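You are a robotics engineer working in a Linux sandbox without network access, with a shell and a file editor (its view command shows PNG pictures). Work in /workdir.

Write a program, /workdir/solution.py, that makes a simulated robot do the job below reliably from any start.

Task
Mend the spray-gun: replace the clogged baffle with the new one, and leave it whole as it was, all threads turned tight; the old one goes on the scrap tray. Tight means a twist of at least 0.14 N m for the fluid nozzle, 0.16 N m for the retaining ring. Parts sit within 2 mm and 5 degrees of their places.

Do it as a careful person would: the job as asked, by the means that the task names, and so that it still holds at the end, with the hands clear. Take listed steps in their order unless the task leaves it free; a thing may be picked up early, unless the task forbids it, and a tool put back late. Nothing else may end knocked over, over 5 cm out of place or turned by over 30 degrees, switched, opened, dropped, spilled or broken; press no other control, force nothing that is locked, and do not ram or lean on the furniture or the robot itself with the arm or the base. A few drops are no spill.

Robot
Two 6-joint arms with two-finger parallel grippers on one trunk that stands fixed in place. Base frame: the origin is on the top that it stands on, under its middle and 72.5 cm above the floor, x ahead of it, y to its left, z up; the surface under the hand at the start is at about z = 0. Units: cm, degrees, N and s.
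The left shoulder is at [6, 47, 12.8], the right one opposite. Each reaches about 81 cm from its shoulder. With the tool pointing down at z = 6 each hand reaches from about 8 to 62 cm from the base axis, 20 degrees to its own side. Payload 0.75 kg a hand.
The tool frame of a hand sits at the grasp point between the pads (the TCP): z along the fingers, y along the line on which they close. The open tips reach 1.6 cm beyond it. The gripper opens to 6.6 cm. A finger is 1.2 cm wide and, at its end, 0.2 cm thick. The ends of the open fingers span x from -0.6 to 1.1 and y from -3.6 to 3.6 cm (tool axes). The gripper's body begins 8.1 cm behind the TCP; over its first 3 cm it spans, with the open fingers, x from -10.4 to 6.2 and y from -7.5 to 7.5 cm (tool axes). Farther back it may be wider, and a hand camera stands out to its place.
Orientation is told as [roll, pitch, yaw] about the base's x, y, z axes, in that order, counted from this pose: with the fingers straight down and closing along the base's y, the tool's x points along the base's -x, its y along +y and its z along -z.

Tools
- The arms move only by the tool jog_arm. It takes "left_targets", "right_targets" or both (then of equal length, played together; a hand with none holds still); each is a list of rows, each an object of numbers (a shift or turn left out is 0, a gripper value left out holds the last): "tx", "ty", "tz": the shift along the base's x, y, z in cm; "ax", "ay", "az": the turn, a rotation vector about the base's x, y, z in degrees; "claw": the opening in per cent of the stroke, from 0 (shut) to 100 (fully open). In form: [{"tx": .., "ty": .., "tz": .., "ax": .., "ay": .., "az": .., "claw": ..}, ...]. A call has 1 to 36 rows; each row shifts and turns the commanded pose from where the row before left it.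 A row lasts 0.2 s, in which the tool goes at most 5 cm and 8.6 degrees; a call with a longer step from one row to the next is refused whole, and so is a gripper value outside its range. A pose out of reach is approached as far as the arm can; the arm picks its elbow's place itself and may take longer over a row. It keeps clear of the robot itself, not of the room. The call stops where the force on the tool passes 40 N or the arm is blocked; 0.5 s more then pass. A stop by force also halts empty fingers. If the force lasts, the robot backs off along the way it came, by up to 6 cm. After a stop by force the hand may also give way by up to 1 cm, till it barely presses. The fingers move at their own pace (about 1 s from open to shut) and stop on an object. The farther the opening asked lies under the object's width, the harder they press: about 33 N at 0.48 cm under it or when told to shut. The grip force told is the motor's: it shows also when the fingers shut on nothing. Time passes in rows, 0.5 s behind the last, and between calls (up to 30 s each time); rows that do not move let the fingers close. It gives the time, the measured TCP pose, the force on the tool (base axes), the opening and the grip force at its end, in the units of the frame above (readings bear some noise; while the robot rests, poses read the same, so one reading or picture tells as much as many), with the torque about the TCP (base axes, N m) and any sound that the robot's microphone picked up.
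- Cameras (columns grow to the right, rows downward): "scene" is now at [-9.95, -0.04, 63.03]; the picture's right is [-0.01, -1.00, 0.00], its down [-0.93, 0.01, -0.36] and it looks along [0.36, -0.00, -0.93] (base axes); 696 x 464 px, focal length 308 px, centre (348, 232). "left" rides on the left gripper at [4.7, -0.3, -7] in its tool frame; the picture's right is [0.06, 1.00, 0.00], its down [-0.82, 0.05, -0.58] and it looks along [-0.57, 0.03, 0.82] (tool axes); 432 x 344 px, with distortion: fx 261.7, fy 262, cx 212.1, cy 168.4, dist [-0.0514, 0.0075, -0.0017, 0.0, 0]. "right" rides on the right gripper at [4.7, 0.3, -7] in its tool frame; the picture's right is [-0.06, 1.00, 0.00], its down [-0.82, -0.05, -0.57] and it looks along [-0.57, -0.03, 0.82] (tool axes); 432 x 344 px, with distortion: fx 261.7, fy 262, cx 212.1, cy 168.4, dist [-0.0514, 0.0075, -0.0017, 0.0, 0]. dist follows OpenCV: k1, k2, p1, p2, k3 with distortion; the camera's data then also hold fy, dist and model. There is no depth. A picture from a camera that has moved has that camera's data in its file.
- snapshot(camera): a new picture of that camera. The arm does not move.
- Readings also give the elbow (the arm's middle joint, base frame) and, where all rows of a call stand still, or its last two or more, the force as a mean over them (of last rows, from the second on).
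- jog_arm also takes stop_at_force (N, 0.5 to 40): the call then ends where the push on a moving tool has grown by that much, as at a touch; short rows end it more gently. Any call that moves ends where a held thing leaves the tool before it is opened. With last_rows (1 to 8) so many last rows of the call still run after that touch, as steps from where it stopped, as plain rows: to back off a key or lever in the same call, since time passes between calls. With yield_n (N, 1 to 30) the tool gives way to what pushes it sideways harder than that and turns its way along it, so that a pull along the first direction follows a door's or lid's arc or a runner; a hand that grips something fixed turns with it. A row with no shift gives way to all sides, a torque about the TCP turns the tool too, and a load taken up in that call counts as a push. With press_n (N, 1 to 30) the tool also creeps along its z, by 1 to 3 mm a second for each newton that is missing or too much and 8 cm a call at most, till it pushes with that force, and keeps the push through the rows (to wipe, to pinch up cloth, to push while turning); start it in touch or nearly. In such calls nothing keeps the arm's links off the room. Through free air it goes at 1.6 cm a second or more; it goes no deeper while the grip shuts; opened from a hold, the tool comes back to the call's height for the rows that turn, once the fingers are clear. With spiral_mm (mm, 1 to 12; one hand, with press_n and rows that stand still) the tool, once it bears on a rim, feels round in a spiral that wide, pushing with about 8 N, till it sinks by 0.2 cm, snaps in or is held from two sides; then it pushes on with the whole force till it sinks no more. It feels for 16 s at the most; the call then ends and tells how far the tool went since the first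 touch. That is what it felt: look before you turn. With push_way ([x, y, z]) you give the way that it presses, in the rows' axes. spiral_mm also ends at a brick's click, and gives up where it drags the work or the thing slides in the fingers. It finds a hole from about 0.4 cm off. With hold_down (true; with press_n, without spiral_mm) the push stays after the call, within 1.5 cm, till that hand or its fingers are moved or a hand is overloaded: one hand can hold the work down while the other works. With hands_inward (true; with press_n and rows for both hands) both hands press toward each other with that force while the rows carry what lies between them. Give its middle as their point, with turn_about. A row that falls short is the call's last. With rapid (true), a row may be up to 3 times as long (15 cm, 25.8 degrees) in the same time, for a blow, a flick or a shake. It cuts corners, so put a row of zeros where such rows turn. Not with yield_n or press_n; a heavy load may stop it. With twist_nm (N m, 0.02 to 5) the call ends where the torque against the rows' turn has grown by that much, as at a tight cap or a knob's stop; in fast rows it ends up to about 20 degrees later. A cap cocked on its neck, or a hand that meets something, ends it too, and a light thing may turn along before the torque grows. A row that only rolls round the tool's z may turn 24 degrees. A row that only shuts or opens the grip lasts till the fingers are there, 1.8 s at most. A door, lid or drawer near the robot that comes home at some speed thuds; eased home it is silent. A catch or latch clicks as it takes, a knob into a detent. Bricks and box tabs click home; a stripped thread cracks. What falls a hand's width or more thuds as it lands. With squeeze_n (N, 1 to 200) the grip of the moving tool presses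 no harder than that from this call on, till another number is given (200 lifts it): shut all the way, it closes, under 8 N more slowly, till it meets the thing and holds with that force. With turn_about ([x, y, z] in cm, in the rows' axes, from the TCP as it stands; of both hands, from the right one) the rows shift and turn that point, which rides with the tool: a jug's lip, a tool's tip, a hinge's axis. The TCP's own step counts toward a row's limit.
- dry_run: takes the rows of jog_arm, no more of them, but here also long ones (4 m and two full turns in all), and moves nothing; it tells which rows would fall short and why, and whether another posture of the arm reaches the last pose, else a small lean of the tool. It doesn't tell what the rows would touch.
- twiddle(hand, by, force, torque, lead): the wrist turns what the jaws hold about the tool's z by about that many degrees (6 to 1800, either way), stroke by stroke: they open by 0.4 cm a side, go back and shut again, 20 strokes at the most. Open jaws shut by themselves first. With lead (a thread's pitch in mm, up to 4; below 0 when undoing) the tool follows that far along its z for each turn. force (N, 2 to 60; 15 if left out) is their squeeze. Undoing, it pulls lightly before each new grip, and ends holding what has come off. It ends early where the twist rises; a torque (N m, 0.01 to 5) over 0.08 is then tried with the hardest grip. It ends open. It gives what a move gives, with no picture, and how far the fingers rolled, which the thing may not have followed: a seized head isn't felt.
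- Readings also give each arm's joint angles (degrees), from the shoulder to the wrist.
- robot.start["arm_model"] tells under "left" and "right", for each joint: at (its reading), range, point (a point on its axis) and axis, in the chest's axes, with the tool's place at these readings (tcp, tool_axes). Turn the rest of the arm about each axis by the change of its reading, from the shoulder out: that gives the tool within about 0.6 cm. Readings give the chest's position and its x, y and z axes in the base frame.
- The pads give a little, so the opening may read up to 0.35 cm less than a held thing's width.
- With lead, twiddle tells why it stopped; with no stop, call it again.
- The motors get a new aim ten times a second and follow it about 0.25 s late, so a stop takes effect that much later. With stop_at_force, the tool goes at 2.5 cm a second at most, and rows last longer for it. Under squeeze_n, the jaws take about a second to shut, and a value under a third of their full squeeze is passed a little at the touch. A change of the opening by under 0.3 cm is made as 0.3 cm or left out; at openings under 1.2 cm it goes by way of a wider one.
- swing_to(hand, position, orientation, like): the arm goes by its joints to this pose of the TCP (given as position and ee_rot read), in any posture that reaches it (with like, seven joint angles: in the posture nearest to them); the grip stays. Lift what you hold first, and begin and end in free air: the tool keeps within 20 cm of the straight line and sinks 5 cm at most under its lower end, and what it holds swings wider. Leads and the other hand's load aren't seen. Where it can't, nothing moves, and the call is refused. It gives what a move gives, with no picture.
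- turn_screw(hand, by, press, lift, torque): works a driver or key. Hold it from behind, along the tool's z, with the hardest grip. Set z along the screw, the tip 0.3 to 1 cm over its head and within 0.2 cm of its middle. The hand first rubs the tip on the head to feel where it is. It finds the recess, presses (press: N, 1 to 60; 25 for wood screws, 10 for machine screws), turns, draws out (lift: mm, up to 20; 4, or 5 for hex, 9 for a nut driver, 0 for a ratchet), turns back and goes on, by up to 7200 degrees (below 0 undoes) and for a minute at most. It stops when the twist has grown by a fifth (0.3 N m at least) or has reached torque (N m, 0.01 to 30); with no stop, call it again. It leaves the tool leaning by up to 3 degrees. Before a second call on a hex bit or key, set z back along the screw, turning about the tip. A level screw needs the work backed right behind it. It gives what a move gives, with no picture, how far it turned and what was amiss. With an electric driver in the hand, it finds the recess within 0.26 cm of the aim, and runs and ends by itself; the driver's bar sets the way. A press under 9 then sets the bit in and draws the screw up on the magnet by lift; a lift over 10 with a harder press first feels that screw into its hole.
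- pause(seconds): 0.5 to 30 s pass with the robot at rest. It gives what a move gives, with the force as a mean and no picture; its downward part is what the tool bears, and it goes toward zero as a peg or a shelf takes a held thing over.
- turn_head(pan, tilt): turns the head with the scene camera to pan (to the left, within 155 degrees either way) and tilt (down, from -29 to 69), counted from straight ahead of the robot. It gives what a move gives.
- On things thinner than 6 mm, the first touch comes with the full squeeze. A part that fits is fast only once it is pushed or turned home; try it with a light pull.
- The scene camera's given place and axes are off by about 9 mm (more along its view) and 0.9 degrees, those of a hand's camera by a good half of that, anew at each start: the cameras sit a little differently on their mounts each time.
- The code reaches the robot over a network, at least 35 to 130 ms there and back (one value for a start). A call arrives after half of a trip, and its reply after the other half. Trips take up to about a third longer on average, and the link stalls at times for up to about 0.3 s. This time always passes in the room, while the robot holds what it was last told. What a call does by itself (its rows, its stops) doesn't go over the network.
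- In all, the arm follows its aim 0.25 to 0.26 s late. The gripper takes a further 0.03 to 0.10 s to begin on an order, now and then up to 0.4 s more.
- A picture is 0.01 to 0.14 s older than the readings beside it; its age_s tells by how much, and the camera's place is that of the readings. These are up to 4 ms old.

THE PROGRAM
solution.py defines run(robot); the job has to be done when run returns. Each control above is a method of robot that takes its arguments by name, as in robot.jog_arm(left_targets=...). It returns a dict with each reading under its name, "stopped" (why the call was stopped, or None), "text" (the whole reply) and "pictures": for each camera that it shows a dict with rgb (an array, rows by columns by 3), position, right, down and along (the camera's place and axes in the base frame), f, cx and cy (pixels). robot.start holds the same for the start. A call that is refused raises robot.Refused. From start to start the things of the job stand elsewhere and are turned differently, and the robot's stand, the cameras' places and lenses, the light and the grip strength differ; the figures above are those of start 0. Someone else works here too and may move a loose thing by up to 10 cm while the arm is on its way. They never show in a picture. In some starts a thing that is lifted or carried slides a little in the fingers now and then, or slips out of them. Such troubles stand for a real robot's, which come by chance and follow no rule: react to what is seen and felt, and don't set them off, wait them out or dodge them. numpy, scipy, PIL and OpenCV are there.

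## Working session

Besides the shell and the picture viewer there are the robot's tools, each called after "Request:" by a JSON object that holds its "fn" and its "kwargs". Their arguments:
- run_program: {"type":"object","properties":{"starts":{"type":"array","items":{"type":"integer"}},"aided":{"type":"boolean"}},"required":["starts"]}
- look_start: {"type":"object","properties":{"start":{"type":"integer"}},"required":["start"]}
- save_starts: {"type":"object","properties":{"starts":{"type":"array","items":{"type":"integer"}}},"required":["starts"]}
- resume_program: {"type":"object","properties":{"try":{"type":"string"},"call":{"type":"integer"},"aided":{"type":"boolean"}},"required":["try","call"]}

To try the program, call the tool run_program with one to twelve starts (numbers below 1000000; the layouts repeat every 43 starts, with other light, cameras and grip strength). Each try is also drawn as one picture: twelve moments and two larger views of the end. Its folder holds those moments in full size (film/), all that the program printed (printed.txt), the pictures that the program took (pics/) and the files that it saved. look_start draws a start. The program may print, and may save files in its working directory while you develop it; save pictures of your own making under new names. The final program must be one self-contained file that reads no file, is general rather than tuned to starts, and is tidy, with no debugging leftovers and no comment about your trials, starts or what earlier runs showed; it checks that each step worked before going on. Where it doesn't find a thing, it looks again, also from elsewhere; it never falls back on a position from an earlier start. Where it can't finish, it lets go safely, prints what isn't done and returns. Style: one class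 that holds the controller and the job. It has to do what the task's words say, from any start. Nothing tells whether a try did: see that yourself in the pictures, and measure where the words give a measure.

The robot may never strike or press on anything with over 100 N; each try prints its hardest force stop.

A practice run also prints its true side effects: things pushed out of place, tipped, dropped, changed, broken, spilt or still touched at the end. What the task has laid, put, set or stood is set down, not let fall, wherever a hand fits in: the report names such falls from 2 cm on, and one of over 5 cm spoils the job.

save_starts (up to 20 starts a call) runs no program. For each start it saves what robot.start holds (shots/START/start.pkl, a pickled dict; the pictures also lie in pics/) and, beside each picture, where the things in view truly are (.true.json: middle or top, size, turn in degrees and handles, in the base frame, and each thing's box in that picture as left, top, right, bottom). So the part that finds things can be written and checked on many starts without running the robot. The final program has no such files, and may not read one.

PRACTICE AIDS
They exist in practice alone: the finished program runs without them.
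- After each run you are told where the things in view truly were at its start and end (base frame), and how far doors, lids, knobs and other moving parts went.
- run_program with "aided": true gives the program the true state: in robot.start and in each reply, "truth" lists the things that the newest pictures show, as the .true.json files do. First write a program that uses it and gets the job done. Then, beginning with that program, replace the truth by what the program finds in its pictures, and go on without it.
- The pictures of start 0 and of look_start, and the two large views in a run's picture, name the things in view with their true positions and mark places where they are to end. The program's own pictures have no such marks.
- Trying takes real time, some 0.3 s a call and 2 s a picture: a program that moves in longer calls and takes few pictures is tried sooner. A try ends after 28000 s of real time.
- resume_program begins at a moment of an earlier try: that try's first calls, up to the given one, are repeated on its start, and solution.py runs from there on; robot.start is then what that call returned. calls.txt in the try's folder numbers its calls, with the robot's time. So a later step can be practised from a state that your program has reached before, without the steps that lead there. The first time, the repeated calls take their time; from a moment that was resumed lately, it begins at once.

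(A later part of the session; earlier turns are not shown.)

```bash
cd /workdir; cat job.py
```

```text
    def calibrate_mount(self, arm):
        """Finds how the camera sits on the hand from the fingertips in its picture."""
        view = self.look(arm)
        view.blocked[:] = 0
        tips = self.fingers(self.opening(arm), False)
        ends = [(np.vstack([X[3:] + (0, 0, 0.5), X[3:] - (0, 0, 1)]), None) for X in tips]
        x, score, _ = self.fit(view, [(X, DARK) for X in tips] + ends, inv(arm.given_mount), np.eye(6) * 0.5 ** 2, 10)
        if score > 0.8:
            arm.mount = inv(self.step(x)) @ arm.given_mount
        return score > 0.8

    def sight(self, arm, view, least=0.4):
        """Finds the gun in a hand's picture and improves that arm's calibration by it."""
        def pose_at(cal):
            return inv(self.tool(arm, view.q, cal) @ arm.mount) @ self.gun_place

        here = self.tool(arm, view.q)[:3, 3]
        keep = np.r_[np.ones(12), np.full(6, np.exp(-(norm(here - arm.seen_at) / 25) ** 1.5))]
        arm.cal, arm.seen_at = arm.cal * keep, here
        arm.cov = arm.cov * np.outer(keep, keep) + np.diag((1 - keep ** 2) * np.r_[np.zeros(12), SLACK ** 2])
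        pose = pose_at(arm.cal)
        H = np.array([self.unstep(inv(pose) @ pose_at(arm.cal + 0.01 * e)) / 0.01 for e in np.eye(18)]).T
        cov = H @ arm.cov @ H.T + H[:, 12:] @ np.diag(JITTER ** 2) @ H[:, 12:].T
        x, score, information = self.fit(view, self.gun(), pose, cov, 12 if np.trace(cov[:3, :3]) > 1 else 3)
        if score < least:
            return False
        gain = arm.cov @ H.T @ inv(cov)
        arm.cal = arm.cal + gain @ x
        arm.cov = arm.cov - gain @ (cov - inv(inv(cov) + information / 2)) @ gain.T
        view.pose = self.tool(arm, view.q) @ arm.mount
        return True

    def measure(self, view, solids, place, spread, count=5):
        """The pose of a thing that is known to about this spread along and about its own axes, and how well it fits."""
        x, score, _ = self.fit(view, solids, inv(view.pose) @ place, np.diag(np.square(spread, dtype=float)), count)
        return place @ self.step(x), score

    def check_hold(self, arm):
        """Takes a picture and measures in it how the held part sits between the fingers."""
        view, solids = self.look(arm), self.shape(arm.held)
        self.check_grip(arm)
        axes = np.kron(np.eye(2), arm.hold[:3, :3])
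        pose, results = inv(arm.mount) @ arm.hold, []
        for doubt, spread in ((0, (0.15, 0.04, 0.12, 0.5, 0.8, 8)), (0.08, (0.4, 0.08, 0.4, 1, 7, 12))):
            x, score, _ = self.fit(view, solids, pose, axes.T @ np.diag(np.square(spread)) @ axes, 3)
            results.append((score - doubt, x))
        score, x = max(results, key=lambda r: r[0])
        if score > 0.4:
            arm.hold = arm.hold @ self.step(x)
        self.block(view, [X for X, _ in self.placed(inv(arm.mount) @ arm.hold, solids)], 7)
        return view

    def holds(self, arm):
        return -0.45 < self.opening(arm) - PARTS[arm.held].width < 0.15

    def check_grip(self, arm):
        if not self.holds(arm):
            raise RuntimeError("the %s isn't between the fingers" % arm.held)

    # the table
    def plan(self, view, z):
        """The picture's colours as seen from above on the level z; zero where it doesn't show that level."""
        X = self.apply(inv(view.pose) @ self.world, TABLE + (0, 0, z))
        at = self.project(view, X).astype(np.float32)
        image = cv2.remap(view.image, at, None, cv2.INTER_LINEAR)
        image[..., 0] = np.maximum(image[..., 0], 0.4)
        image[..., 1:] /= image[..., :1] + 0.02
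        return image * (cv2.remap(1 - view.blocked, at, None, cv2.INTER_NEAREST) * (X[..., 2] > 1))[..., None]

    def patches(self, mask, least):
        """The points of each patch of a plan that covers so many square centimetres, the largest first."""
        count, labels, sizes, _ = cv2.connectedComponentsWithStats(mask.astype(np.uint8))
        order = sorted(range(1, count), key=lambda i: -sizes[i, 4])
        return [self.apply(self.world, TABLE[labels == i]) for i in order if sizes[i, 4] > 16 * least]

    def scene(self):
        view = self.view(self.call("snapshot", camera="scene")["pictures"]["scene"])
        view.pose = self.world @ view.given @ self.scene_error
        for arm in (self.left, self.right):
            T, _, points = self.forward(arm, self.joints(arm))
            cube = self.box(*[(-4, 4)] * 3)
            links = [np.vstack([points[i] + cube, points[j] + cube]) for i, j in ((0, 2), (2, 4))]
            links += [self.apply(T, X) for X in self.fingers(STROKE) + [self.box((-7, 7), (-8, 8), (-7, -21))]]
            self.block(view, [self.apply(inv(view.given), X) for X in links])
        return view

    def find_gun(self, view):
        """Puts the origin of all places under the gun's axis. Its handle is the purple thing."""
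        top, found = self.plan(view, 7), []
        for X in self.patches((top[..., 1] > 0.15) & (top[..., 1] < 0.6) & (top[..., 2] < -0.15), 5)[:4]:
            along = np.linalg.svd(X - X.mean(axis=0), full_matrices=False)[2][0]
            for way in (along, -along):
                guess = self.rigid(X.mean(axis=0) + 7 * way, (0, 0, np.degrees(np.arctan2(-way[0], way[1]))))
                found.append(self.measure(view, self.gun(), guess, (1, 1.5, 0.7, 0.7, 0.7, 5), 8))
        place, score = max(found, key=lambda f: f[1], default=(None, 0))
        if score < 0.65:
            return False
        eye, foot = view.pose[:3, 3], place[:3, 3]
        self.world = self.rigid(-(eye + (foot - eye) * eye[2] / (eye[2] - foot[2])))
        self.gun_place = self.rigid(turn=(0, 0, self.yaw_of(place)))
        view.pose = self.gun_place @ inv(place) @ view.pose
        self.scene_error = inv(self.world @ view.given) @ view.pose
        return True

    def find_leaflet(self, view):
        """Its foot is the straight front edge of the large pale patch."""
        top = self.plan(view, 0)
        pale = (top[..., 0] > 0.68) & (top[..., 1] + top[..., 2] < 0.27)
        for X in self.patches(cv2.morphologyEx(pale.astype(np.uint8), cv2.MORPH_OPEN, np.ones((3, 3))), 150)[:1]:
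            options = []
            for yaw in range(-50, 51):
                Y = self.apply(self.rigid(turn=(0, 0, -yaw)), X)
                front = np.sort(Y[:, 0])[30]
                foot = Y[np.abs(Y[:, 0] - front - 0.4) < 0.6, 1]
                options.append((len(foot), yaw, front, np.percentile(foot, (1, 99)).mean()))
            _, yaw, front, middle = max(options)
            self.leaflet = self.rigid(turn=(0, 0, yaw)) @ self.rigid((front, middle, 0))

    def find_tray(self, view):
        top, found = self.plan(view, 1.5), []
        solids = [(np.vstack([self.box((-6.5, 6.5), (-5, 5), (2.8,)), self.box((-6.2, 6.2), (-4.7, 4.7), (0,))]), RED)]
        for X in self.patches((top[..., 1] > 0.6) & (top[..., 2] < 0.3), 25)[:1]:
            centre, _, yaw = cv2.minAreaRect(X[:, :2].astype(np.float32))
            found = [self.measure(view, solids, self.rigid((*centre, 0), (0, 0, yaw + turn)), (1.5, 1.5, 0.2, 0.5, 0.5, 6))
                     for turn in (0, 90)]
        place, score = max(found, key=lambda f: f[1], default=(None, 0))
        if score > 0.5:
            self.tray = place
        return score > 0.5

    def hide_fixtures(self, view):
        solids = [X for X, _ in self.placed(self.gun_place, self.gun()[5:])]
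        solids += [self.apply(self.world, self.lathe((4.8, 0), (4.8, 4), (3, 10), n=12))]
        if self.leaflet is not None:
            solids.append(self.apply(self.leaflet, np.array([(z / 2, y, z) for y in (-21, 21) for z in (0, 26.5)])))
        for X in solids:
            X = self.apply(inv(view.pose), X)
            if X[:, 2].min() > 1:
                self.block(view, [X], 2)

    def shows(self, view, name, place):
        """Whether nothing hides a part at this place from a camera."""
        X = self.apply(inv(view.pose) @ place, self.shape(name)[0][0])
        at = np.round(self.project(view, X)).astype(int)
        return np.all((at > 0) & (at < view.size)) and not view.blocked[at[:, 1], at[:, 0]].any()

    def locate(self, view, name):
        """Where a part stands on the table, or None. Its last place and patches of its colour are tried against its shape."""
        part, X, found = PARTS[name], self.apply(self.world, TABLE), []
        top = self.plan(view, min(part.height, 0.4 * part.height + 0.6))
        like = np.exp(-0.5 * np.square((top - part.colour) / (0.16, 0.1, 0.13)).sum(axis=2))
        for other in self.lying.keys() - {name}:
            like[norm((X - self.lying[other][:3, 3])[..., :2], axis=2) < PARTS[other].width / 2 + 0.3] = 0
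        size = int(part.width * 3)
        inside = cv2.blur(like, (size, size))
        stands_out = inside - cv2.blur(like, (3 * size, 3 * size))

        def judge(guess, credit=0.0):
            place, score = self.measure(view, self.shape(name), guess, (0.5, 0.5, 0.25, 0.6, 0.6, 10), 4)
            colour = inside.flat[norm((X - place[:3, 3])[..., :2], axis=2).argmin()]
            found.append((score + 0.5 * colour + credit if score > 0.42 - credit else 0, place))

        if name in self.lying:
            judge(self.lying[name], 0.1)
        for _ in range(5):
            peak = np.unravel_index(stands_out.argmax(), like.shape)
            if stands_out[peak] < 0.1 or max([f[0] for f in found], default=0) > 0.9:
                break
            stands_out[norm(X - X[peak], axis=2) < part.width] = 0
            for yaw in {CAP: (0, 45, 90, 135), NEW: (0, 22)}.get(name, (0,)):
                judge(self.rigid(X[peak], (0, 0, yaw)))
        score, place = max(found, key=lambda f: f[0], default=(0, None))
        return self.rigid(place[:3, 3], (0, 0, self.yaw_of(place))) if score > 0.65 else None

    def missing(self):
        return [name for name in PARTS if name not in [*self.fitted, *self.lying, self.left.held, self.right.held]]

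    def survey(self):
        """Looks from the head where the loose things are now."""
        view = self.scene()
        self.hide_fixtures(view)
        self.find_tray(view)
        for name in [name for name, place in self.lying.items() if self.shows(view, name, place)] + self.missing():
            place = self.locate(view, name)
            if place is not None and (name not in self.lying or norm((place - self.lying[name])[:2, 3]) > 1.5):
                place[2, 3] = 0
                self.lying[name] = place

    def search(self, name):
        """Looks for a part from the head with the arms out of the way, then from the hands."""
        for arm in (self.left, self.right):
            self.retire(arm)
        self.survey()
        for arm in (self.left, self.right):
            for x, y, yaw in ((18, 30, -90), (18, 16, -90), (30, 24, -135), (20, 20, 0), (22, 22, -180), (16, 12, 60)):
                poses = None if name in self.lying else self.way_to(arm, self.world @ self.upright((x, y * arm.hand, 27), yaw * arm.hand))
                if poses:
                    self.follow(arm, poses)
                    self.spot(arm, name)
            self.retire(arm)
        if name not in self.lying:
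            raise RuntimeError("the %s wasn't found" % name)

    # room to move
    def hand_points(self, gap):
        X, share = self.fingers(gap)[0], np.linspace(0, 1, 4)[:, None, None]
        finger = (X[[0, 1, 2, 3, 3, 4, 4]] * share + X[[4, 3, 3, 6, 7, 5, 8]] * (1 - share)).reshape(-1, 3)
        rail = self.box((-3.5, 0, 3.5), np.linspace(-7.5, 7.5, 7), (-8.1, -13))
        cameras = self.box((-10.4, -8, -5.5), (-3.2, 0, 3.2), (-8.1, -13)), self.box((3.5, 6.5), (-2.2, 0, 2.2), (-6.2, -10))
        return np.vstack([finger, finger * (1, -1, 1), rail, *cameras])

    def room(self, X, but=None):
        """For each set of points, about how far it keeps from all that stands on the table."""
        def post(foot, radius, top):
            return np.maximum(norm(X[..., :2] - foot[:2], axis=-1) - radius, X[..., 2] - top)

        def block(place, low, high):
            Y = self.apply(inv(place), X)
            return np.maximum(low - Y, Y - high).max(axis=-1)

        trunk = self.world[:3, 3]
        mast = norm((X + np.maximum(0, X[..., 2:] - 10) * (0.33, 0, 0) - trunk)[..., :2], axis=-1) - 2.2
        gaps = [mast, post(trunk, 3, 10), post(trunk, 4.7, 4), post(np.zeros(3), 2.4, 17),
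                block(self.gun_place, (-3.1, 0, 5), (1.2, 5.1, 9)), block(self.gun_place, (-3.8, -15.5, 0), (3.8, 0, 8.8)),
                block(self.gun_place, (-5, -13.6, -9), (5, 4.5, 0.7))]
        gaps += [post(trunk + arm.points[0], *size) for arm in (self.left, self.right) for size in ((11, 4), (9, 18))]
        gaps += [post(place[:3, 3], PARTS[name].width / 2, PARTS[name].height)
                 for name, place in self.lying.items() if name != but]
        if self.tray is not None:
            gaps.append(block(self.tray, (-6.5, -5, -9), (6.5, 5, 2.8)))
        if self.leaflet is not None:
            gaps.append(block(self.leaflet @ self.rigid(turn=(0, 25, 0)), (0, -22, -30), (30, 22, 30)))
        return np.min(gaps, axis=0).min(axis=-1)

    def raised(self, T, by=0.0, least=-99.0):
        return self.moved(T, np.r_[0, 0, max(by, least - T[2, 3]), 0, 0, 0])

    def way_to(self, arm, goal):
        """The lowest way to a pose that keeps clear of things and is within reach."""
        X, here = self.hand_points(max(self.opening(arm), 5)), self.tool(arm)
        if arm.held:
            X = np.vstack([X, self.apply(arm.hold, self.shape(arm.held)[0][0][::4])])
        ways, aside = [], [self.world @ self.upright((24, 26 * arm.hand, 27), -70 * arm.hand)]
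        for first, via, last in ((0, [], 0), (10, [], 10), (OVERHEAD, [], 0), (0, [], OVERHEAD), (OVERHEAD, [], OVERHEAD),
                                 (27, [], 27), (OVERHEAD, aside, OVERHEAD)):
            poses = self.route(arm, [self.raised(here, least=first), *via, self.raised(goal, least=last), goal])
            room = self.room(np.array([self.apply(T, X) for T in [here] + poses]))
            if self.joints_for(arm, poses) is not None:
                ways.append((min(0, room.min() + 0.3 - min(3, room[0], room[-1])), -len(ways), room.min(), poses))
                if ways[-1][0] == 0:
                    break
        short, _, room, poses = max(ways, default=(-9, 0, 0, None))
        return poses if short > -0.6 or room > 1 else None

    def travel(self, arm, goal, gap=None):
        poses = self.way_to(arm, goal)
        if poses is None:
            raise RuntimeError("there is no clear way")
        self.follow(arm, poses, gap)

    def retire(self, arm):
        self.travel(arm, self.world @ self.upright((25, 44 * arm.hand, 30), 0))

    def grasp(self, name, foot, yaw, lean=0):
        """The tool's pose with the part in the middle of the pads and the fingertips just over its foot."""
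        sin, cos = np.sin(np.radians(lean)), np.cos(np.radians(lean))
        shift = 0.22 * cos - 1.2 * sin, 0, PARTS[name].grasp + TIP * (cos - 1) + max(1.1 * sin, -0.6 * sin)
        return self.rigid(foot, (0, 0, yaw)) @ self.upright(shift, 0, lean)

    def best_grasp(self, arm, name, foot):
        """The yaw and lean of a grasp on the table with room round it, as near to the usual one as may be."""
        X, options = self.hand_points(PARTS[name].width + 1.8), []
        for lean in (0, 15, -15, 30):
            for turn in range(-135, 166, 15):
                yaw = arm.hand * (turn - 90)
                T = self.grasp(name, foot, yaw, lean)
                room = self.room(np.array([self.apply(self.raised(T, z), X) for z in (0, 3, 6, 9)]), name).min()
                if room > -0.2:
                    options.append((4 * max(0, 1.8 - room) + abs(turn) / 90 + abs(lean) / 8, yaw, lean))
        for _, yaw, lean in sorted(options):
            T = self.grasp(name, foot, yaw, lean)
            if self.joints_for(arm, self.route(arm, [self.raised(T, 9), T], 8)) is not None:
                return yaw, lean
        return None

    def free_spot(self, arm):
        """A place near the gun, and a yaw, at which the hand has room to set its part down."""
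        name = arm.held
        spots = np.array([(x, y, 0) for x in range(-34, 25, 2) for y in range(-4, 36)], float)
        from_shoulder = norm((spots - self.apply(self.world, arm.points[0]))[:, :2], axis=1)
        fit = (from_shoulder > 20) & (from_shoulder < 50) & (spots[:, 0] - self.world[0, 3] > -10)
        spots, from_shoulder = spots[fit], from_shoulder[fit]
        cost = norm(spots, axis=1) + 1.5 * np.maximum(0, 27 - from_shoulder)
        for other, place in self.lying.items():
            cost += 4 * np.maximum(0, (11 if other == NEW else 8) - norm(spots - place[:3, 3], axis=1))
        options = []
        for yaw in (-90, -135, -45, -180, 0):
            X = self.apply(self.grasp(name, (0, 0, 0), yaw), self.hand_points(PARTS[name].width + 1.8))
            room = self.room(spots[:, None] + np.vstack([X, self.lathe((3, 0), n=8)]))
            options += [(cost[i] + 8 * max(0, 3 - room[i]) + abs(yaw + 90) / 10, i, yaw) for i in np.flatnonzero(room > 1)]
        for _, i, yaw in sorted(options)[:40]:
            T = self.grasp(name, spots[i], yaw)
            if self.joints_for(arm, self.route(arm, [self.raised(T, 9), T], 8)) is not None:
                return spots[i], yaw
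        raise RuntimeError("there is no room for the %s" % name)

    # handling
    def push(self, arm):
        return self.now[arm.name + "_ft_force"][2]

    def lower(self, arm, goal, step=0.2):
        """Sinks by small steps towards a pose; tells whether something bore the tool on the way."""
        z = self.tool(arm)[2, 3]
        while z > goal[2, 3] + 0.01:
            z = max(goal[2, 3], z - step)
            self.follow(arm, [self.raised(goal, z - goal[2, 3])], free=False)
            short = self.tool(arm)[2, 3] - z
            if self.push(arm) > 16 or short > 0.15 and self.push(arm) > 8 or short > 0.6:
                return True
        return False

    def close_on(self, arm, name, place):
        arm.held, arm.hold = name, inv(self.tool(arm)) @ place
        self.follow(arm, [self.tool(arm)], free=False, slack=True)
        self.grip(arm, 0)
        arm.hold[1, 3] = 0
        self.check_grip(arm)

    def let_go(self, arm):
        self.follow(arm, [self.tool(arm)], free=False, slack=True)
        gap, arm.held = PARTS[arm.held].width + 1.4, None
        self.grip(arm, gap)

    def sink_to(self, arm, T):
        if self.go(arm, T, pace=0.6, stop_at_force=18):
            raise RuntimeError("the fingers met something")

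    def spot(self, arm, name):
        """Looks for a part from the hand; tells how far it is from where it was thought to be, or None."""
        view = self.look(arm)
        self.hide_fixtures(view)
        place = self.locate(view, name)
        if place is None:
            return None
        before, self.lying[name] = self.lying.get(name, place), place
        return norm((place - before)[:2, 3])

    def pick_up(self, arm, name):
        if name not in self.lying:
            self.search(name)
        way = self.best_grasp(arm, name, self.lying[name][:3, 3])
        if way is None:
            raise RuntimeError("the %s can't be reached" % name)

        def pose(z):
            return self.raised(self.grasp(name, self.lying[name][:3, 3], *way), z)

        def stays(within):
            shift = self.spot(arm, name)
            if shift is None:
                del self.lying[name]
            return shift is not None and shift < within

        self.travel(arm, pose(8), min(STROKE, PARTS[name].width + 1.8))
        if not stays(2):
            return
        self.go(arm, pose(PARTS[name].height + 0.8), pace=1.5)
        if not stays(1):
            return
        self.sink_to(arm, pose(0.55))
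        if not stays(0.8):
            return
        self.trim(arm, pose(0.4), 0.08, 0.12, 0.7)
        self.lower(arm, pose(0))
        self.close_on(arm, name, self.lying.pop(name))
        self.go(arm, self.raised(self.tool(arm), 5), pace=1)
        self.check_hold(arm)

    def carrying(self, arm, foot, yaw):
        """The tool's pose at this yaw that has the held part upright on a point."""
        T = self.rigid(foot) @ inv(arm.hold)
        return self.rigid(foot, (0, 0, yaw - self.yaw_of(T))) @ inv(arm.hold)

    def set_down(self, arm, foot, yaw):
        name = arm.held
        self.check_hold(arm)
        self.go(arm, self.carrying(arm, foot + (0, 0, 2.5), yaw), pace=1.5, stop_at_force=18)
        self.check_hold(arm)
        self.sink_to(arm, self.carrying(arm, foot + (0, 0, 0.9), yaw))
        landed = self.lower(arm, self.carrying(arm, foot - (0, 0, 1.5), yaw))
        self.check_grip(arm)
        place = self.tool(arm) @ arm.hold
        if not landed or place[2, 3] > foot[2] + 0.75:
            raise RuntimeError("the %s doesn't stand where it should" % name)
        self.let_go(arm)
        self.lying[name] = self.rigid(place[:3, 3], (0, 0, self.yaw_of(place)))
        self.go(arm, self.raised(self.tool(arm), 7), pace=1.5)
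        self.spot(arm, name)

    def park(self, arm):
        self.survey()
        foot, yaw = self.free_spot(arm)
        self.travel(arm, self.carrying(arm, foot + (0, 0, 6), yaw))
        self.set_down(arm, foot, yaw)

    # work on the gun
    def calibrate(self, arm, stations):
        for x, yaw, lean in stations:
            self.travel(arm, self.upright(x, yaw, lean))
            if not self.sight(arm, self.look(arm), 0.48):
                raise RuntimeError("the gun isn't where it was seen")

    def reach_for(self, arm, name, z, yaw, lean=0):
        def pose(by):
            return self.raised(self.grasp(name, (0, 0, z), yaw, lean), by)

        self.travel(arm, self.raised(pose(0), least=20), PARTS[name].width + 1.5)
        self.sight(arm, self.look(arm))
        self.go(arm, pose(2.2), pace=1.5)
        self.sight(arm, self.look(arm))
        self.sink_to(arm, pose(0.15))
        self.trim(arm, pose(0), 0.08, 0.1, 0.7)
        self.close_on(arm, name, self.rigid((0, 0, z)) @ self.gun_place)

    def take_hold_again(self, arm, z, yaw):
        name = arm.held
        self.let_go(arm)
        start = self.yaw_of(self.tool(arm))
        self.follow(arm, [self.grasp(name, (0, 0, z), y) for y in np.linspace(start, yaw, int(abs(yaw - start) / 8) + 2)[1:]])
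        self.trim(arm, self.grasp(name, (0, 0, z), yaw), 0.1, 0.12, 1)
        self.close_on(arm, name, self.rigid((0, 0, z)))

    def turn(self, arm, start, end, press=0.0, pace=7.5, **options):
        """Turns the held part about its axis, following its thread; press is how far it is led below that."""
        foot, pitch = (self.tool(arm) @ arm.hold)[:3, 3] - (0, 0, press), PARTS[arm.held].pitch
        yaws = np.linspace(start, end, int(np.ceil(abs(end - start) / pace)) + 1)
        poses = [self.upright(foot + (0, 0, (y - start) / 360 * pitch), y) @ self.rigid(-arm.hold[:3, 3]) for y in yaws]
        stopped = self.follow(arm, poses, free=False, slack=not press, **options)
        self.check_grip(arm)
        return stopped

    def comes_free(self, arm):
        start = self.tool(arm)
        for rise in np.arange(0.2, 1.3, 0.2):
            self.follow(arm, [self.raised(start, rise)], free=False)
            risen = self.tool(arm)[2, 3] - start[2, 3]
            if self.push(arm) < -12:
                break
            if risen > 0.5:
                return True
        self.follow(arm, [start], free=False, slack=True)
        return False

    def take_off(self, arm, name, yaw=-90, lean=0):
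        part = PARTS[name]
        self.reach_for(arm, name, part.seat + self.undone * part.pitch, -100 if part.pitch else yaw, lean)
        while part.pitch:
            self.turn(arm, -100, 80)
            self.undone += 0.5
            if self.undone >= 2.5 and self.comes_free(arm):
                break
            if self.undone > 7:
                raise RuntimeError("the %s doesn't come off" % name)
            self.take_hold_again(arm, part.seat + min(self.undone, 3) * part.pitch, -100)
        T = self.tool(arm)
        self.go(arm, self.raised(T, part.entry + 0.6 - (T @ arm.hold)[2, 3]), pace=0.4, free=False)
        self.fitted.remove(name)
        self.undone = 0
        self.go(arm, self.raised(self.tool(arm), least=OVERHEAD), pace=1)
        self.check_hold(arm)

    def take_off_baffle(self, arm):
        self.retire(self.left)
        self.calibrate(arm, [((0, -15, 26), 80, 5), ((0, -10, 22), 80, 15)])
        leans = [a for a in (10, 18, 26, 34) if self.joints_for(arm, self.route(arm, [self.upright((0, 1, 23), 80, a)])) is not None]
        if not leans:
            raise RuntimeError("the gun is out of reach")
        self.calibrate(arm, [((0, -5, 21), 80, leans[0])])
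        self.take_off(arm, OLD, 80, leans[0])

    def scrap(self, arm):
        self.survey()
        before = self.tray
        self.travel(arm, self.carrying(arm, before[:3, 3] + (0, 0, 10), 60))
        if not self.find_tray(self.check_hold(arm)):
            self.retire(arm)
        elif norm((self.tray - before)[:2, 3]) < 2.5:
            self.set_down(arm, self.tray[:3, 3] + (0, 0, 0.4), 60)
            self.retire(arm)

    def aim(self, arm, z, aside=(0, 0)):
        """The tool's pose that has the held part on the gun's axis, turned as it belongs."""
        T = self.carrying(arm, (*aside, z), -90)
        period = {CAP: 180, NEW: 45}.get(arm.held)
        off = (self.yaw_of(self.gun_place) - self.yaw_of(T @ arm.hold) + 10) % period - 10 if period else 0
        return self.carrying(arm, (*aside, z), off - 90)

    def put_on(self, arm):
        name, part = arm.held, PARTS[arm.held]
        rest = part.seat + 3 * part.pitch
        self.travel(arm, self.raised(self.aim(arm, 0), least=OVERHEAD))
        self.sight(arm, self.check_hold(arm))
        self.go(arm, self.aim(arm, 17.3 if name == RING else part.entry + 1.5), pace=1.5)
        self.sight(arm, self.check_hold(arm))
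        if name == RING:
            self.trim(arm, self.aim(arm, 17.1), 0.1, 0.15, 0.7)
        self.sink_to(arm, self.aim(arm, part.entry + 0.4))
        self.sight(arm, self.check_hold(arm))
        for attempt in range(14):
            aside = 0.022 * np.sqrt(2 * attempt) * np.array([np.cos(2.4 * attempt), np.sin(2.4 * attempt)])
            self.trim(arm, self.aim(arm, part.entry + 0.18, aside), 0.03, 0.08, 0.6)
            self.dip(arm, 0.4)
            self.lower(arm, self.aim(arm, rest - 0.6, (self.tool(arm) @ arm.hold)[:2, 3]))
            z = (self.tool(arm) @ arm.hold)[2, 3]
            if z < rest + 0.25:
                self.fitted.append(name)
                return z
            self.go(arm, self.aim(arm, part.entry + 0.35), pace=0.4, free=False)
            self.sight(arm, self.check_hold(arm))
        raise RuntimeError("the %s doesn't go on" % name)

    def dip(self, arm, by):
        """Sinks by the shoulder alone, which at the gun's height adds no sideways drift."""
        q = self.joints(arm)
        q[1] -= by / self.forward(arm, q)[1][2, 1]
        self.drive(arm, [q], free=False)

    def begin(self):
        for arm in (self.left, self.right):
            self.go(arm, self.upright((25, 44 * arm.hand, 32), 0), gap=STROKE)
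        self.call("turn_head", pan=0, tilt=69)
        view = self.scene()
        if not self.find_gun(view):
            raise RuntimeError("the gun wasn't found")
        self.find_leaflet(view)
        self.survey()
        for arm in (self.left, self.right):
            self.calibrate_mount(arm)
        self.calibrate(self.left, [((0, 9, 27), -90, 0), ((0, 4, 22.5), -90, 0), ((-4, 0, 23), 0, 0), ((0, -3, 21.5), 80, 0),
                                   ((0, 2, 20.5), -90, 0)])

    def clear(self, arm):
        """Lifts the hand out from among things; what is on the gun is let go first."""
        if arm.held and not self.holds(arm):
            arm.held = None
        if arm.held in self.fitted:
            self.let_go(arm)
        T = self.tool(arm)
        height = OVERHEAD if norm(T[:2, 3]) < 4 else 10
        if T[2, 3] < height - 1.5:
            self.go(arm, self.raised(T, least=height), pace=1)

    def next_step(self):
        """Does what the state of the work calls for; tells whether there was anything to do."""
        left, right = self.left, self.right
        if right.held:
            self.scrap(right)
        elif OLD in self.fitted and left.held:
            self.park(left)
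        elif self.fitted == [OLD]:
            self.take_off_baffle(right)
        elif OLD in self.fitted:
            self.take_off(left, self.fitted[-1])
        elif left.held:
            z = self.put_on(left)
            if PARTS[left.held].pitch:
                self.screw_down(left, z)
        elif len(self.fitted) < 5:
            self.survey()
            self.pick_up(left, (NEW, SEAL, NOZZLE, CAP, RING)[len(self.fitted)])
        else:
            return False
        return True
```

```bash
cd /workdir; cat dev.py x1.py mk.py dtools.py
```

```text
import pickle, time, traceback
np.set_printoptions(precision=2, suppress=True, linewidth=220)
LOG = open('log.txt', 'w')
def say(*a): print(*a, file=LOG, flush=True)
class Dev(SprayGunJob):
    def __init__(self, robot):
        self.log = []; self.views = []; self.tr = {t['name']: t for t in robot.start.get('truth', [])}; self.depth = 0; self.scores = []
        self.g = np.array(self.tr['air cap']['centre']) * (1, 1, 0) if 'air cap' in self.tr else np.zeros(3)
        self.layout = min(LAYOUTS, key=lambda s: norm(np.array(LAYOUTS[s]) - self.tr['new baffle']['centre'][:2])) if 'new baffle' in self.tr else -1
        self.n0 = 0; self.last = dict(self.tr); self.handled = set()
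        super().__init__(robot)
    def call(self, name, **k):
        o = super().call(name, **k)
        self.log.append((name, k, {a: b for a, b in o.items() if a != 'pictures'}))
        if o.get('truth'):
            self.tr = {t['name']: t for t in o['truth']}
            for n, t in self.tr.items():
                b = self.last.get(n)
                if b and n not in (self.left.held, self.right.held) and n not in self.handled and norm(np.subtract(b['centre'], t['centre'])) > .6: self.say('!! MOVED', n, b['centre'], t['centre'], t['tilt'])
                self.last[n] = t; self.handled.discard(n)
        self.handled |= {self.left.held, self.right.held}
        extra = {a: b for a, b in o.items() if not a.startswith(('left', 'right', 'chest', 'head', 'text', 'truth', 'pictures', 'time', 'stops so', 'stopped in')) and b}
        if extra: self.say('!', name, extra)
        return o
    def say(self, *a): say('%4d %6.1f' % (self.n0 + len(self.log), self.now['time_s']), '  ' * self.depth, *a)
    def keep(self, v, arm=None):
        self.views.append(v); v.n = len(self.log); v.truth = self.tr; v.fitted = list(self.fitted); v.arm = arm.name if arm else 'scene'; v.world = self.world
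        v.lying = dict(self.lying)
        if arm: v.gap = self.opening(arm); v.tool = self.tool(arm, v.q); v.mount = arm.mount; v.held = arm.held; v.hold = arm.hold.copy(); v.cal = arm.cal.copy(); v.cov = arm.cov.copy()
        return v
    def look(self, arm): return self.keep(super().look(arm), arm)
    def scene(self): return self.keep(super().scene())
    def fit(self, *a, **k):
        r = super().fit(*a, **k); self.scores.append(round(float(r[1]), 2)); return r
    def show(self, arm, tag=''):
        o = self.now; h = arm.name; T = self.tool(arm); R = T[:3, :3]
        self.say(tag, 'p', T[:3, 3], 'zax', np.degrees(R[:2, 2]), 'yaw %.1f' % self.yaw_of(T), 'F', o[h + '_ft_force'], 'Tz', o[h + '_torque'][2], 'gap', o[h + '_finger_gap'], o[h + '_grasp_force'])
    def true(self, n):
        t = self.tr.get(n)
        return 'true %s %.2f yaw %s tilt %s' % ((np.array(t['centre']) - self.g)[:2], t['foot_top_z'][0], t['yaw'], t['tilt']) if t else 'true ?'
    def sight(self, arm, view, *a):
        self.scores = []; p = self.tool(arm); r = super().sight(arm, view, *a)
        self.say('sight', len(self.views) - 1, r, self.scores, 'change', self.gap_between(p, self.tool(arm)), 'at', self.tool(arm)[:3, 3]); return r
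    def check_hold(self, arm):
        self.scores = []; r = super().check_hold(arm); P = self.tool(arm) @ arm.hold
        self.say('hold', len(self.views) - 1, arm.held, self.scores, 'in hand', arm.hold[:3, 3], 'ax', np.degrees(arm.hold[:2, 2]), 'gap', self.opening(arm), 'est', P[:3, 3], 'yaw %.1f' % self.yaw_of(P), self.true(arm.held)); return r
    def locate(self, view, name):
        self.scores = []; r = super().locate(view, name)
        self.say('locate', len(self.views) - 1, view.arm, name, sorted(self.scores)[::-1][:3], None if r is None else r[:3, 3], self.true(name)); return r
    def trim(self, arm, goal, *a):
        n = len(self.log); r = super().trim(arm, goal, *a)
        self.say('trim', r, len(self.log) - n, self.gap_between(goal, self.tool(arm))); return r
    def save(self):
        pickle.dump((self.log, [{k: v for k, v in vars(w).items() if k != 'image'} for w in self.views],
                     {k: v for k, v in vars(self).items() if k in ('world', 'left', 'right', 'g', 'gun_place', 'leaflet', 'tray')}), open('dev.pkl', 'wb'))
def traced(name, after=False):
    def f(self, *a, **k):
        arm = a[0] if a and isinstance(a[0], Record) and hasattr(a[0], 'axes') else None
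        args = [x[:3, 3] if isinstance(x, np.ndarray) and x.shape == (4, 4) else x for x in a if not isinstance(x, Record)]
        if not after: self.say('>', name, *args)
        self.depth += not after; self.scores = []
        try: r = getattr(SprayGunJob, name)(self, *a, **k)
        finally: self.depth -= not after
        if after and arm: self.show(arm, '%s %s -> %s' % (name, ' '.join(str(np.round(x, 2)) if not isinstance(x, str) else x for x in args), r))
        elif after: self.say(name, r, self.scores)
        return r
    setattr(Dev, name, f)
for n in 'pick_up set_down park take_off take_off_baffle scrap put_on screw_down begin survey search calibrate'.split():
    if hasattr(SprayGunJob, n): traced(n)
for n in 'close_on let_go sink_to lower turn comes_free dip calibrate_mount find_gun find_tray travel best_grasp free_spot'.split():
    if hasattr(SprayGunJob, n): traced(n, True)
def screw(J, arm, z0):
    name, part = arm.held, PARTS[arm.held]; J.say('> screw', name, J.variant)
    turned = 0; variant = J.variant; z = z0
    def twist(): return J.now['left_torque'][2]
    def peek(): J.call('snapshot', camera='left'); J.say('     ', name, J.true(name), '| cap', J.true(CAP))
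    for stroke in range(12):
        z = np.clip(z, part.seat, part.seat + 3.5 * part.pitch)
        J.take_hold_again(arm, z, 80); J.check_hold(arm)
        if variant == 'twiddle' and turned > 800:
            J.let_go(arm); J.go(arm, J.upright((0.05, 0, z + part.grasp), 0)); J.trim(arm, J.upright((0.05, 0, z + part.grasp), 0), .06, .1, .6)
            for k in range(3):
                o = J.call('twiddle', hand='left', by=400, torque=0.22, lead=10 * part.pitch); J.say(o['text'][:700].replace('\n', ' | ')); J.show(arm, 'twiddled'); peek()
                if 'torque' in o['text'][:300] or 'twist' in o['text'][:300]: break
            J.forget_lag(arm); J.grip(arm, part.width + 1.4); break
        press = {'slow': .25, 'fast': .5}.get(variant, .35) if turned < 500 else 0.1
        stopped = J.turn(arm, 80, -100, press, 7.5 if turned < 800 or variant == 'fast' else 3, twist_nm=0.1)
        yaw = J.yaw_of(J.tool(arm)); turned += 80 - yaw; z = (J.tool(arm) @ arm.hold)[2, 3]; J.say('turned', turned, 'z', z); peek()
        if stopped:
            goal = {'over': 2, 'mid': .5}.get(variant, .3)
            q = J.joints(arm)
            for k in range(40):
                if twist() > goal: break
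                q[5] -= 1; J.drive(arm, [q.copy()], free=False, slack=True); J.show(arm, 'step %d' % k)
                if k % 4 == 3: peek()
            peek()
            if twist() > .2: break
    if arm.held: J.let_go(arm)
    peek()
Dev.screw_down = screw

def run(robot):
    J = Dev(robot); A = J.left
    J.variant = ['slow', 'fast', 'twiddle', 'mid', 'over'][J.layout % 5]
    say('layout', J.layout, J.variant, J.g)
    try:
        J.begin(); errors = 0
        for _ in range(60):
            try:
                n = len(J.fitted)
                if not J.next_step(): break
                if len(J.fitted) > n: J.say('placed', J.fitted[-1], J.true(J.fitted[-1]))
            except RuntimeError as e:
                J.depth = 0; J.say('!! ERROR', e); say(traceback.format_exc()); errors += 1; print('error', len(J.log), e)
                if errors > 3: raise
            for arm in (J.left, J.right): J.clear(arm)
        J.sight(A, J.look(A)); J.retire(A)
        print('done')
    except Exception as e:
        say(traceback.format_exc()); print('failed', len(J.log), e)
    finally: J.save()
import sys
from tools import truth
src=open('core.py').read()+'\n'+open('job.py').read()
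open('full.py','w').write(src)
L={s:truth(s)['new baffle']['centre'][:2] for s in range(20)}
open('solution.py','w').write(src+'\nLAYOUTS=%r\n'%L+open('dev.py').read()+''.join(open(f).read() for f in sys.argv[1:]))
import pickle,sys,numpy as np,cv2,importlib
from types import SimpleNamespace as Record
from tools import load,truth,sheet,zoom,Image
from numpy.linalg import inv,norm
np.set_printoptions(precision=2,suppress=True,linewidth=220)
open('/workdir/full.py','w').write(open('/workdir/core.py').read()+'\n'+open('/workdir/job.py').read())
import full
from full import *
def job(s=0): return SprayGunJob(Record(start=load(s)))
def devlog(run):
    log,views,st=pickle.load(open(f'/workdir/runs/{run}/dev.pkl','rb'))
    V=[Record(**v) for v in views]
    for v in V: v.image=SprayGunJob.balanced(v.rgb)
    J=job(0)
    for k,x in st.items(): setattr(J,k,x)
    return J,V,log
def draw(J,v,solids=None,pose=None,box=None,z=2,flip=None,gam=.7,uv=None):
    im=cv2.resize((255*(v.rgb/255.)**gam).astype(np.uint8),None,fx=z,fy=z,interpolation=cv2.INTER_CUBIC)
    if solids is not None: uv=J.project(v,J.apply(pose,J.outline(v,solids,pose,3,blocked=False)[:,:3]))
    for q in (uv if uv is not None else []): cv2.circle(im,tuple(int(a) for a in np.clip(((q+.5)*z-.5)*16,-1e6,1e6)),14,(0,255,0),-1,cv2.LINE_AA,4)
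    if box: im=im[max(0,box[1])*z:box[3]*z,max(0,box[0])*z:box[2]*z]
    if flip or flip is None and v.arm!='scene': im=im[::-1,::-1]
    return np.ascontiguousarray(im)
def around(J,v,X,r):
    u=J.project(v,J.apply(inv(v.pose),np.array(X,float))).astype(int); return (u[0]-r,u[1]-r,u[0]+r,u[1]+r)
def tpose(J,v,name):
    t=v.truth[name]; c=np.array(t['centre'])-J.g; c[2]=t['foot_top_z'][0]
    return J.gun_place@J.rigid(c,(0,0,t['yaw']+90))
```

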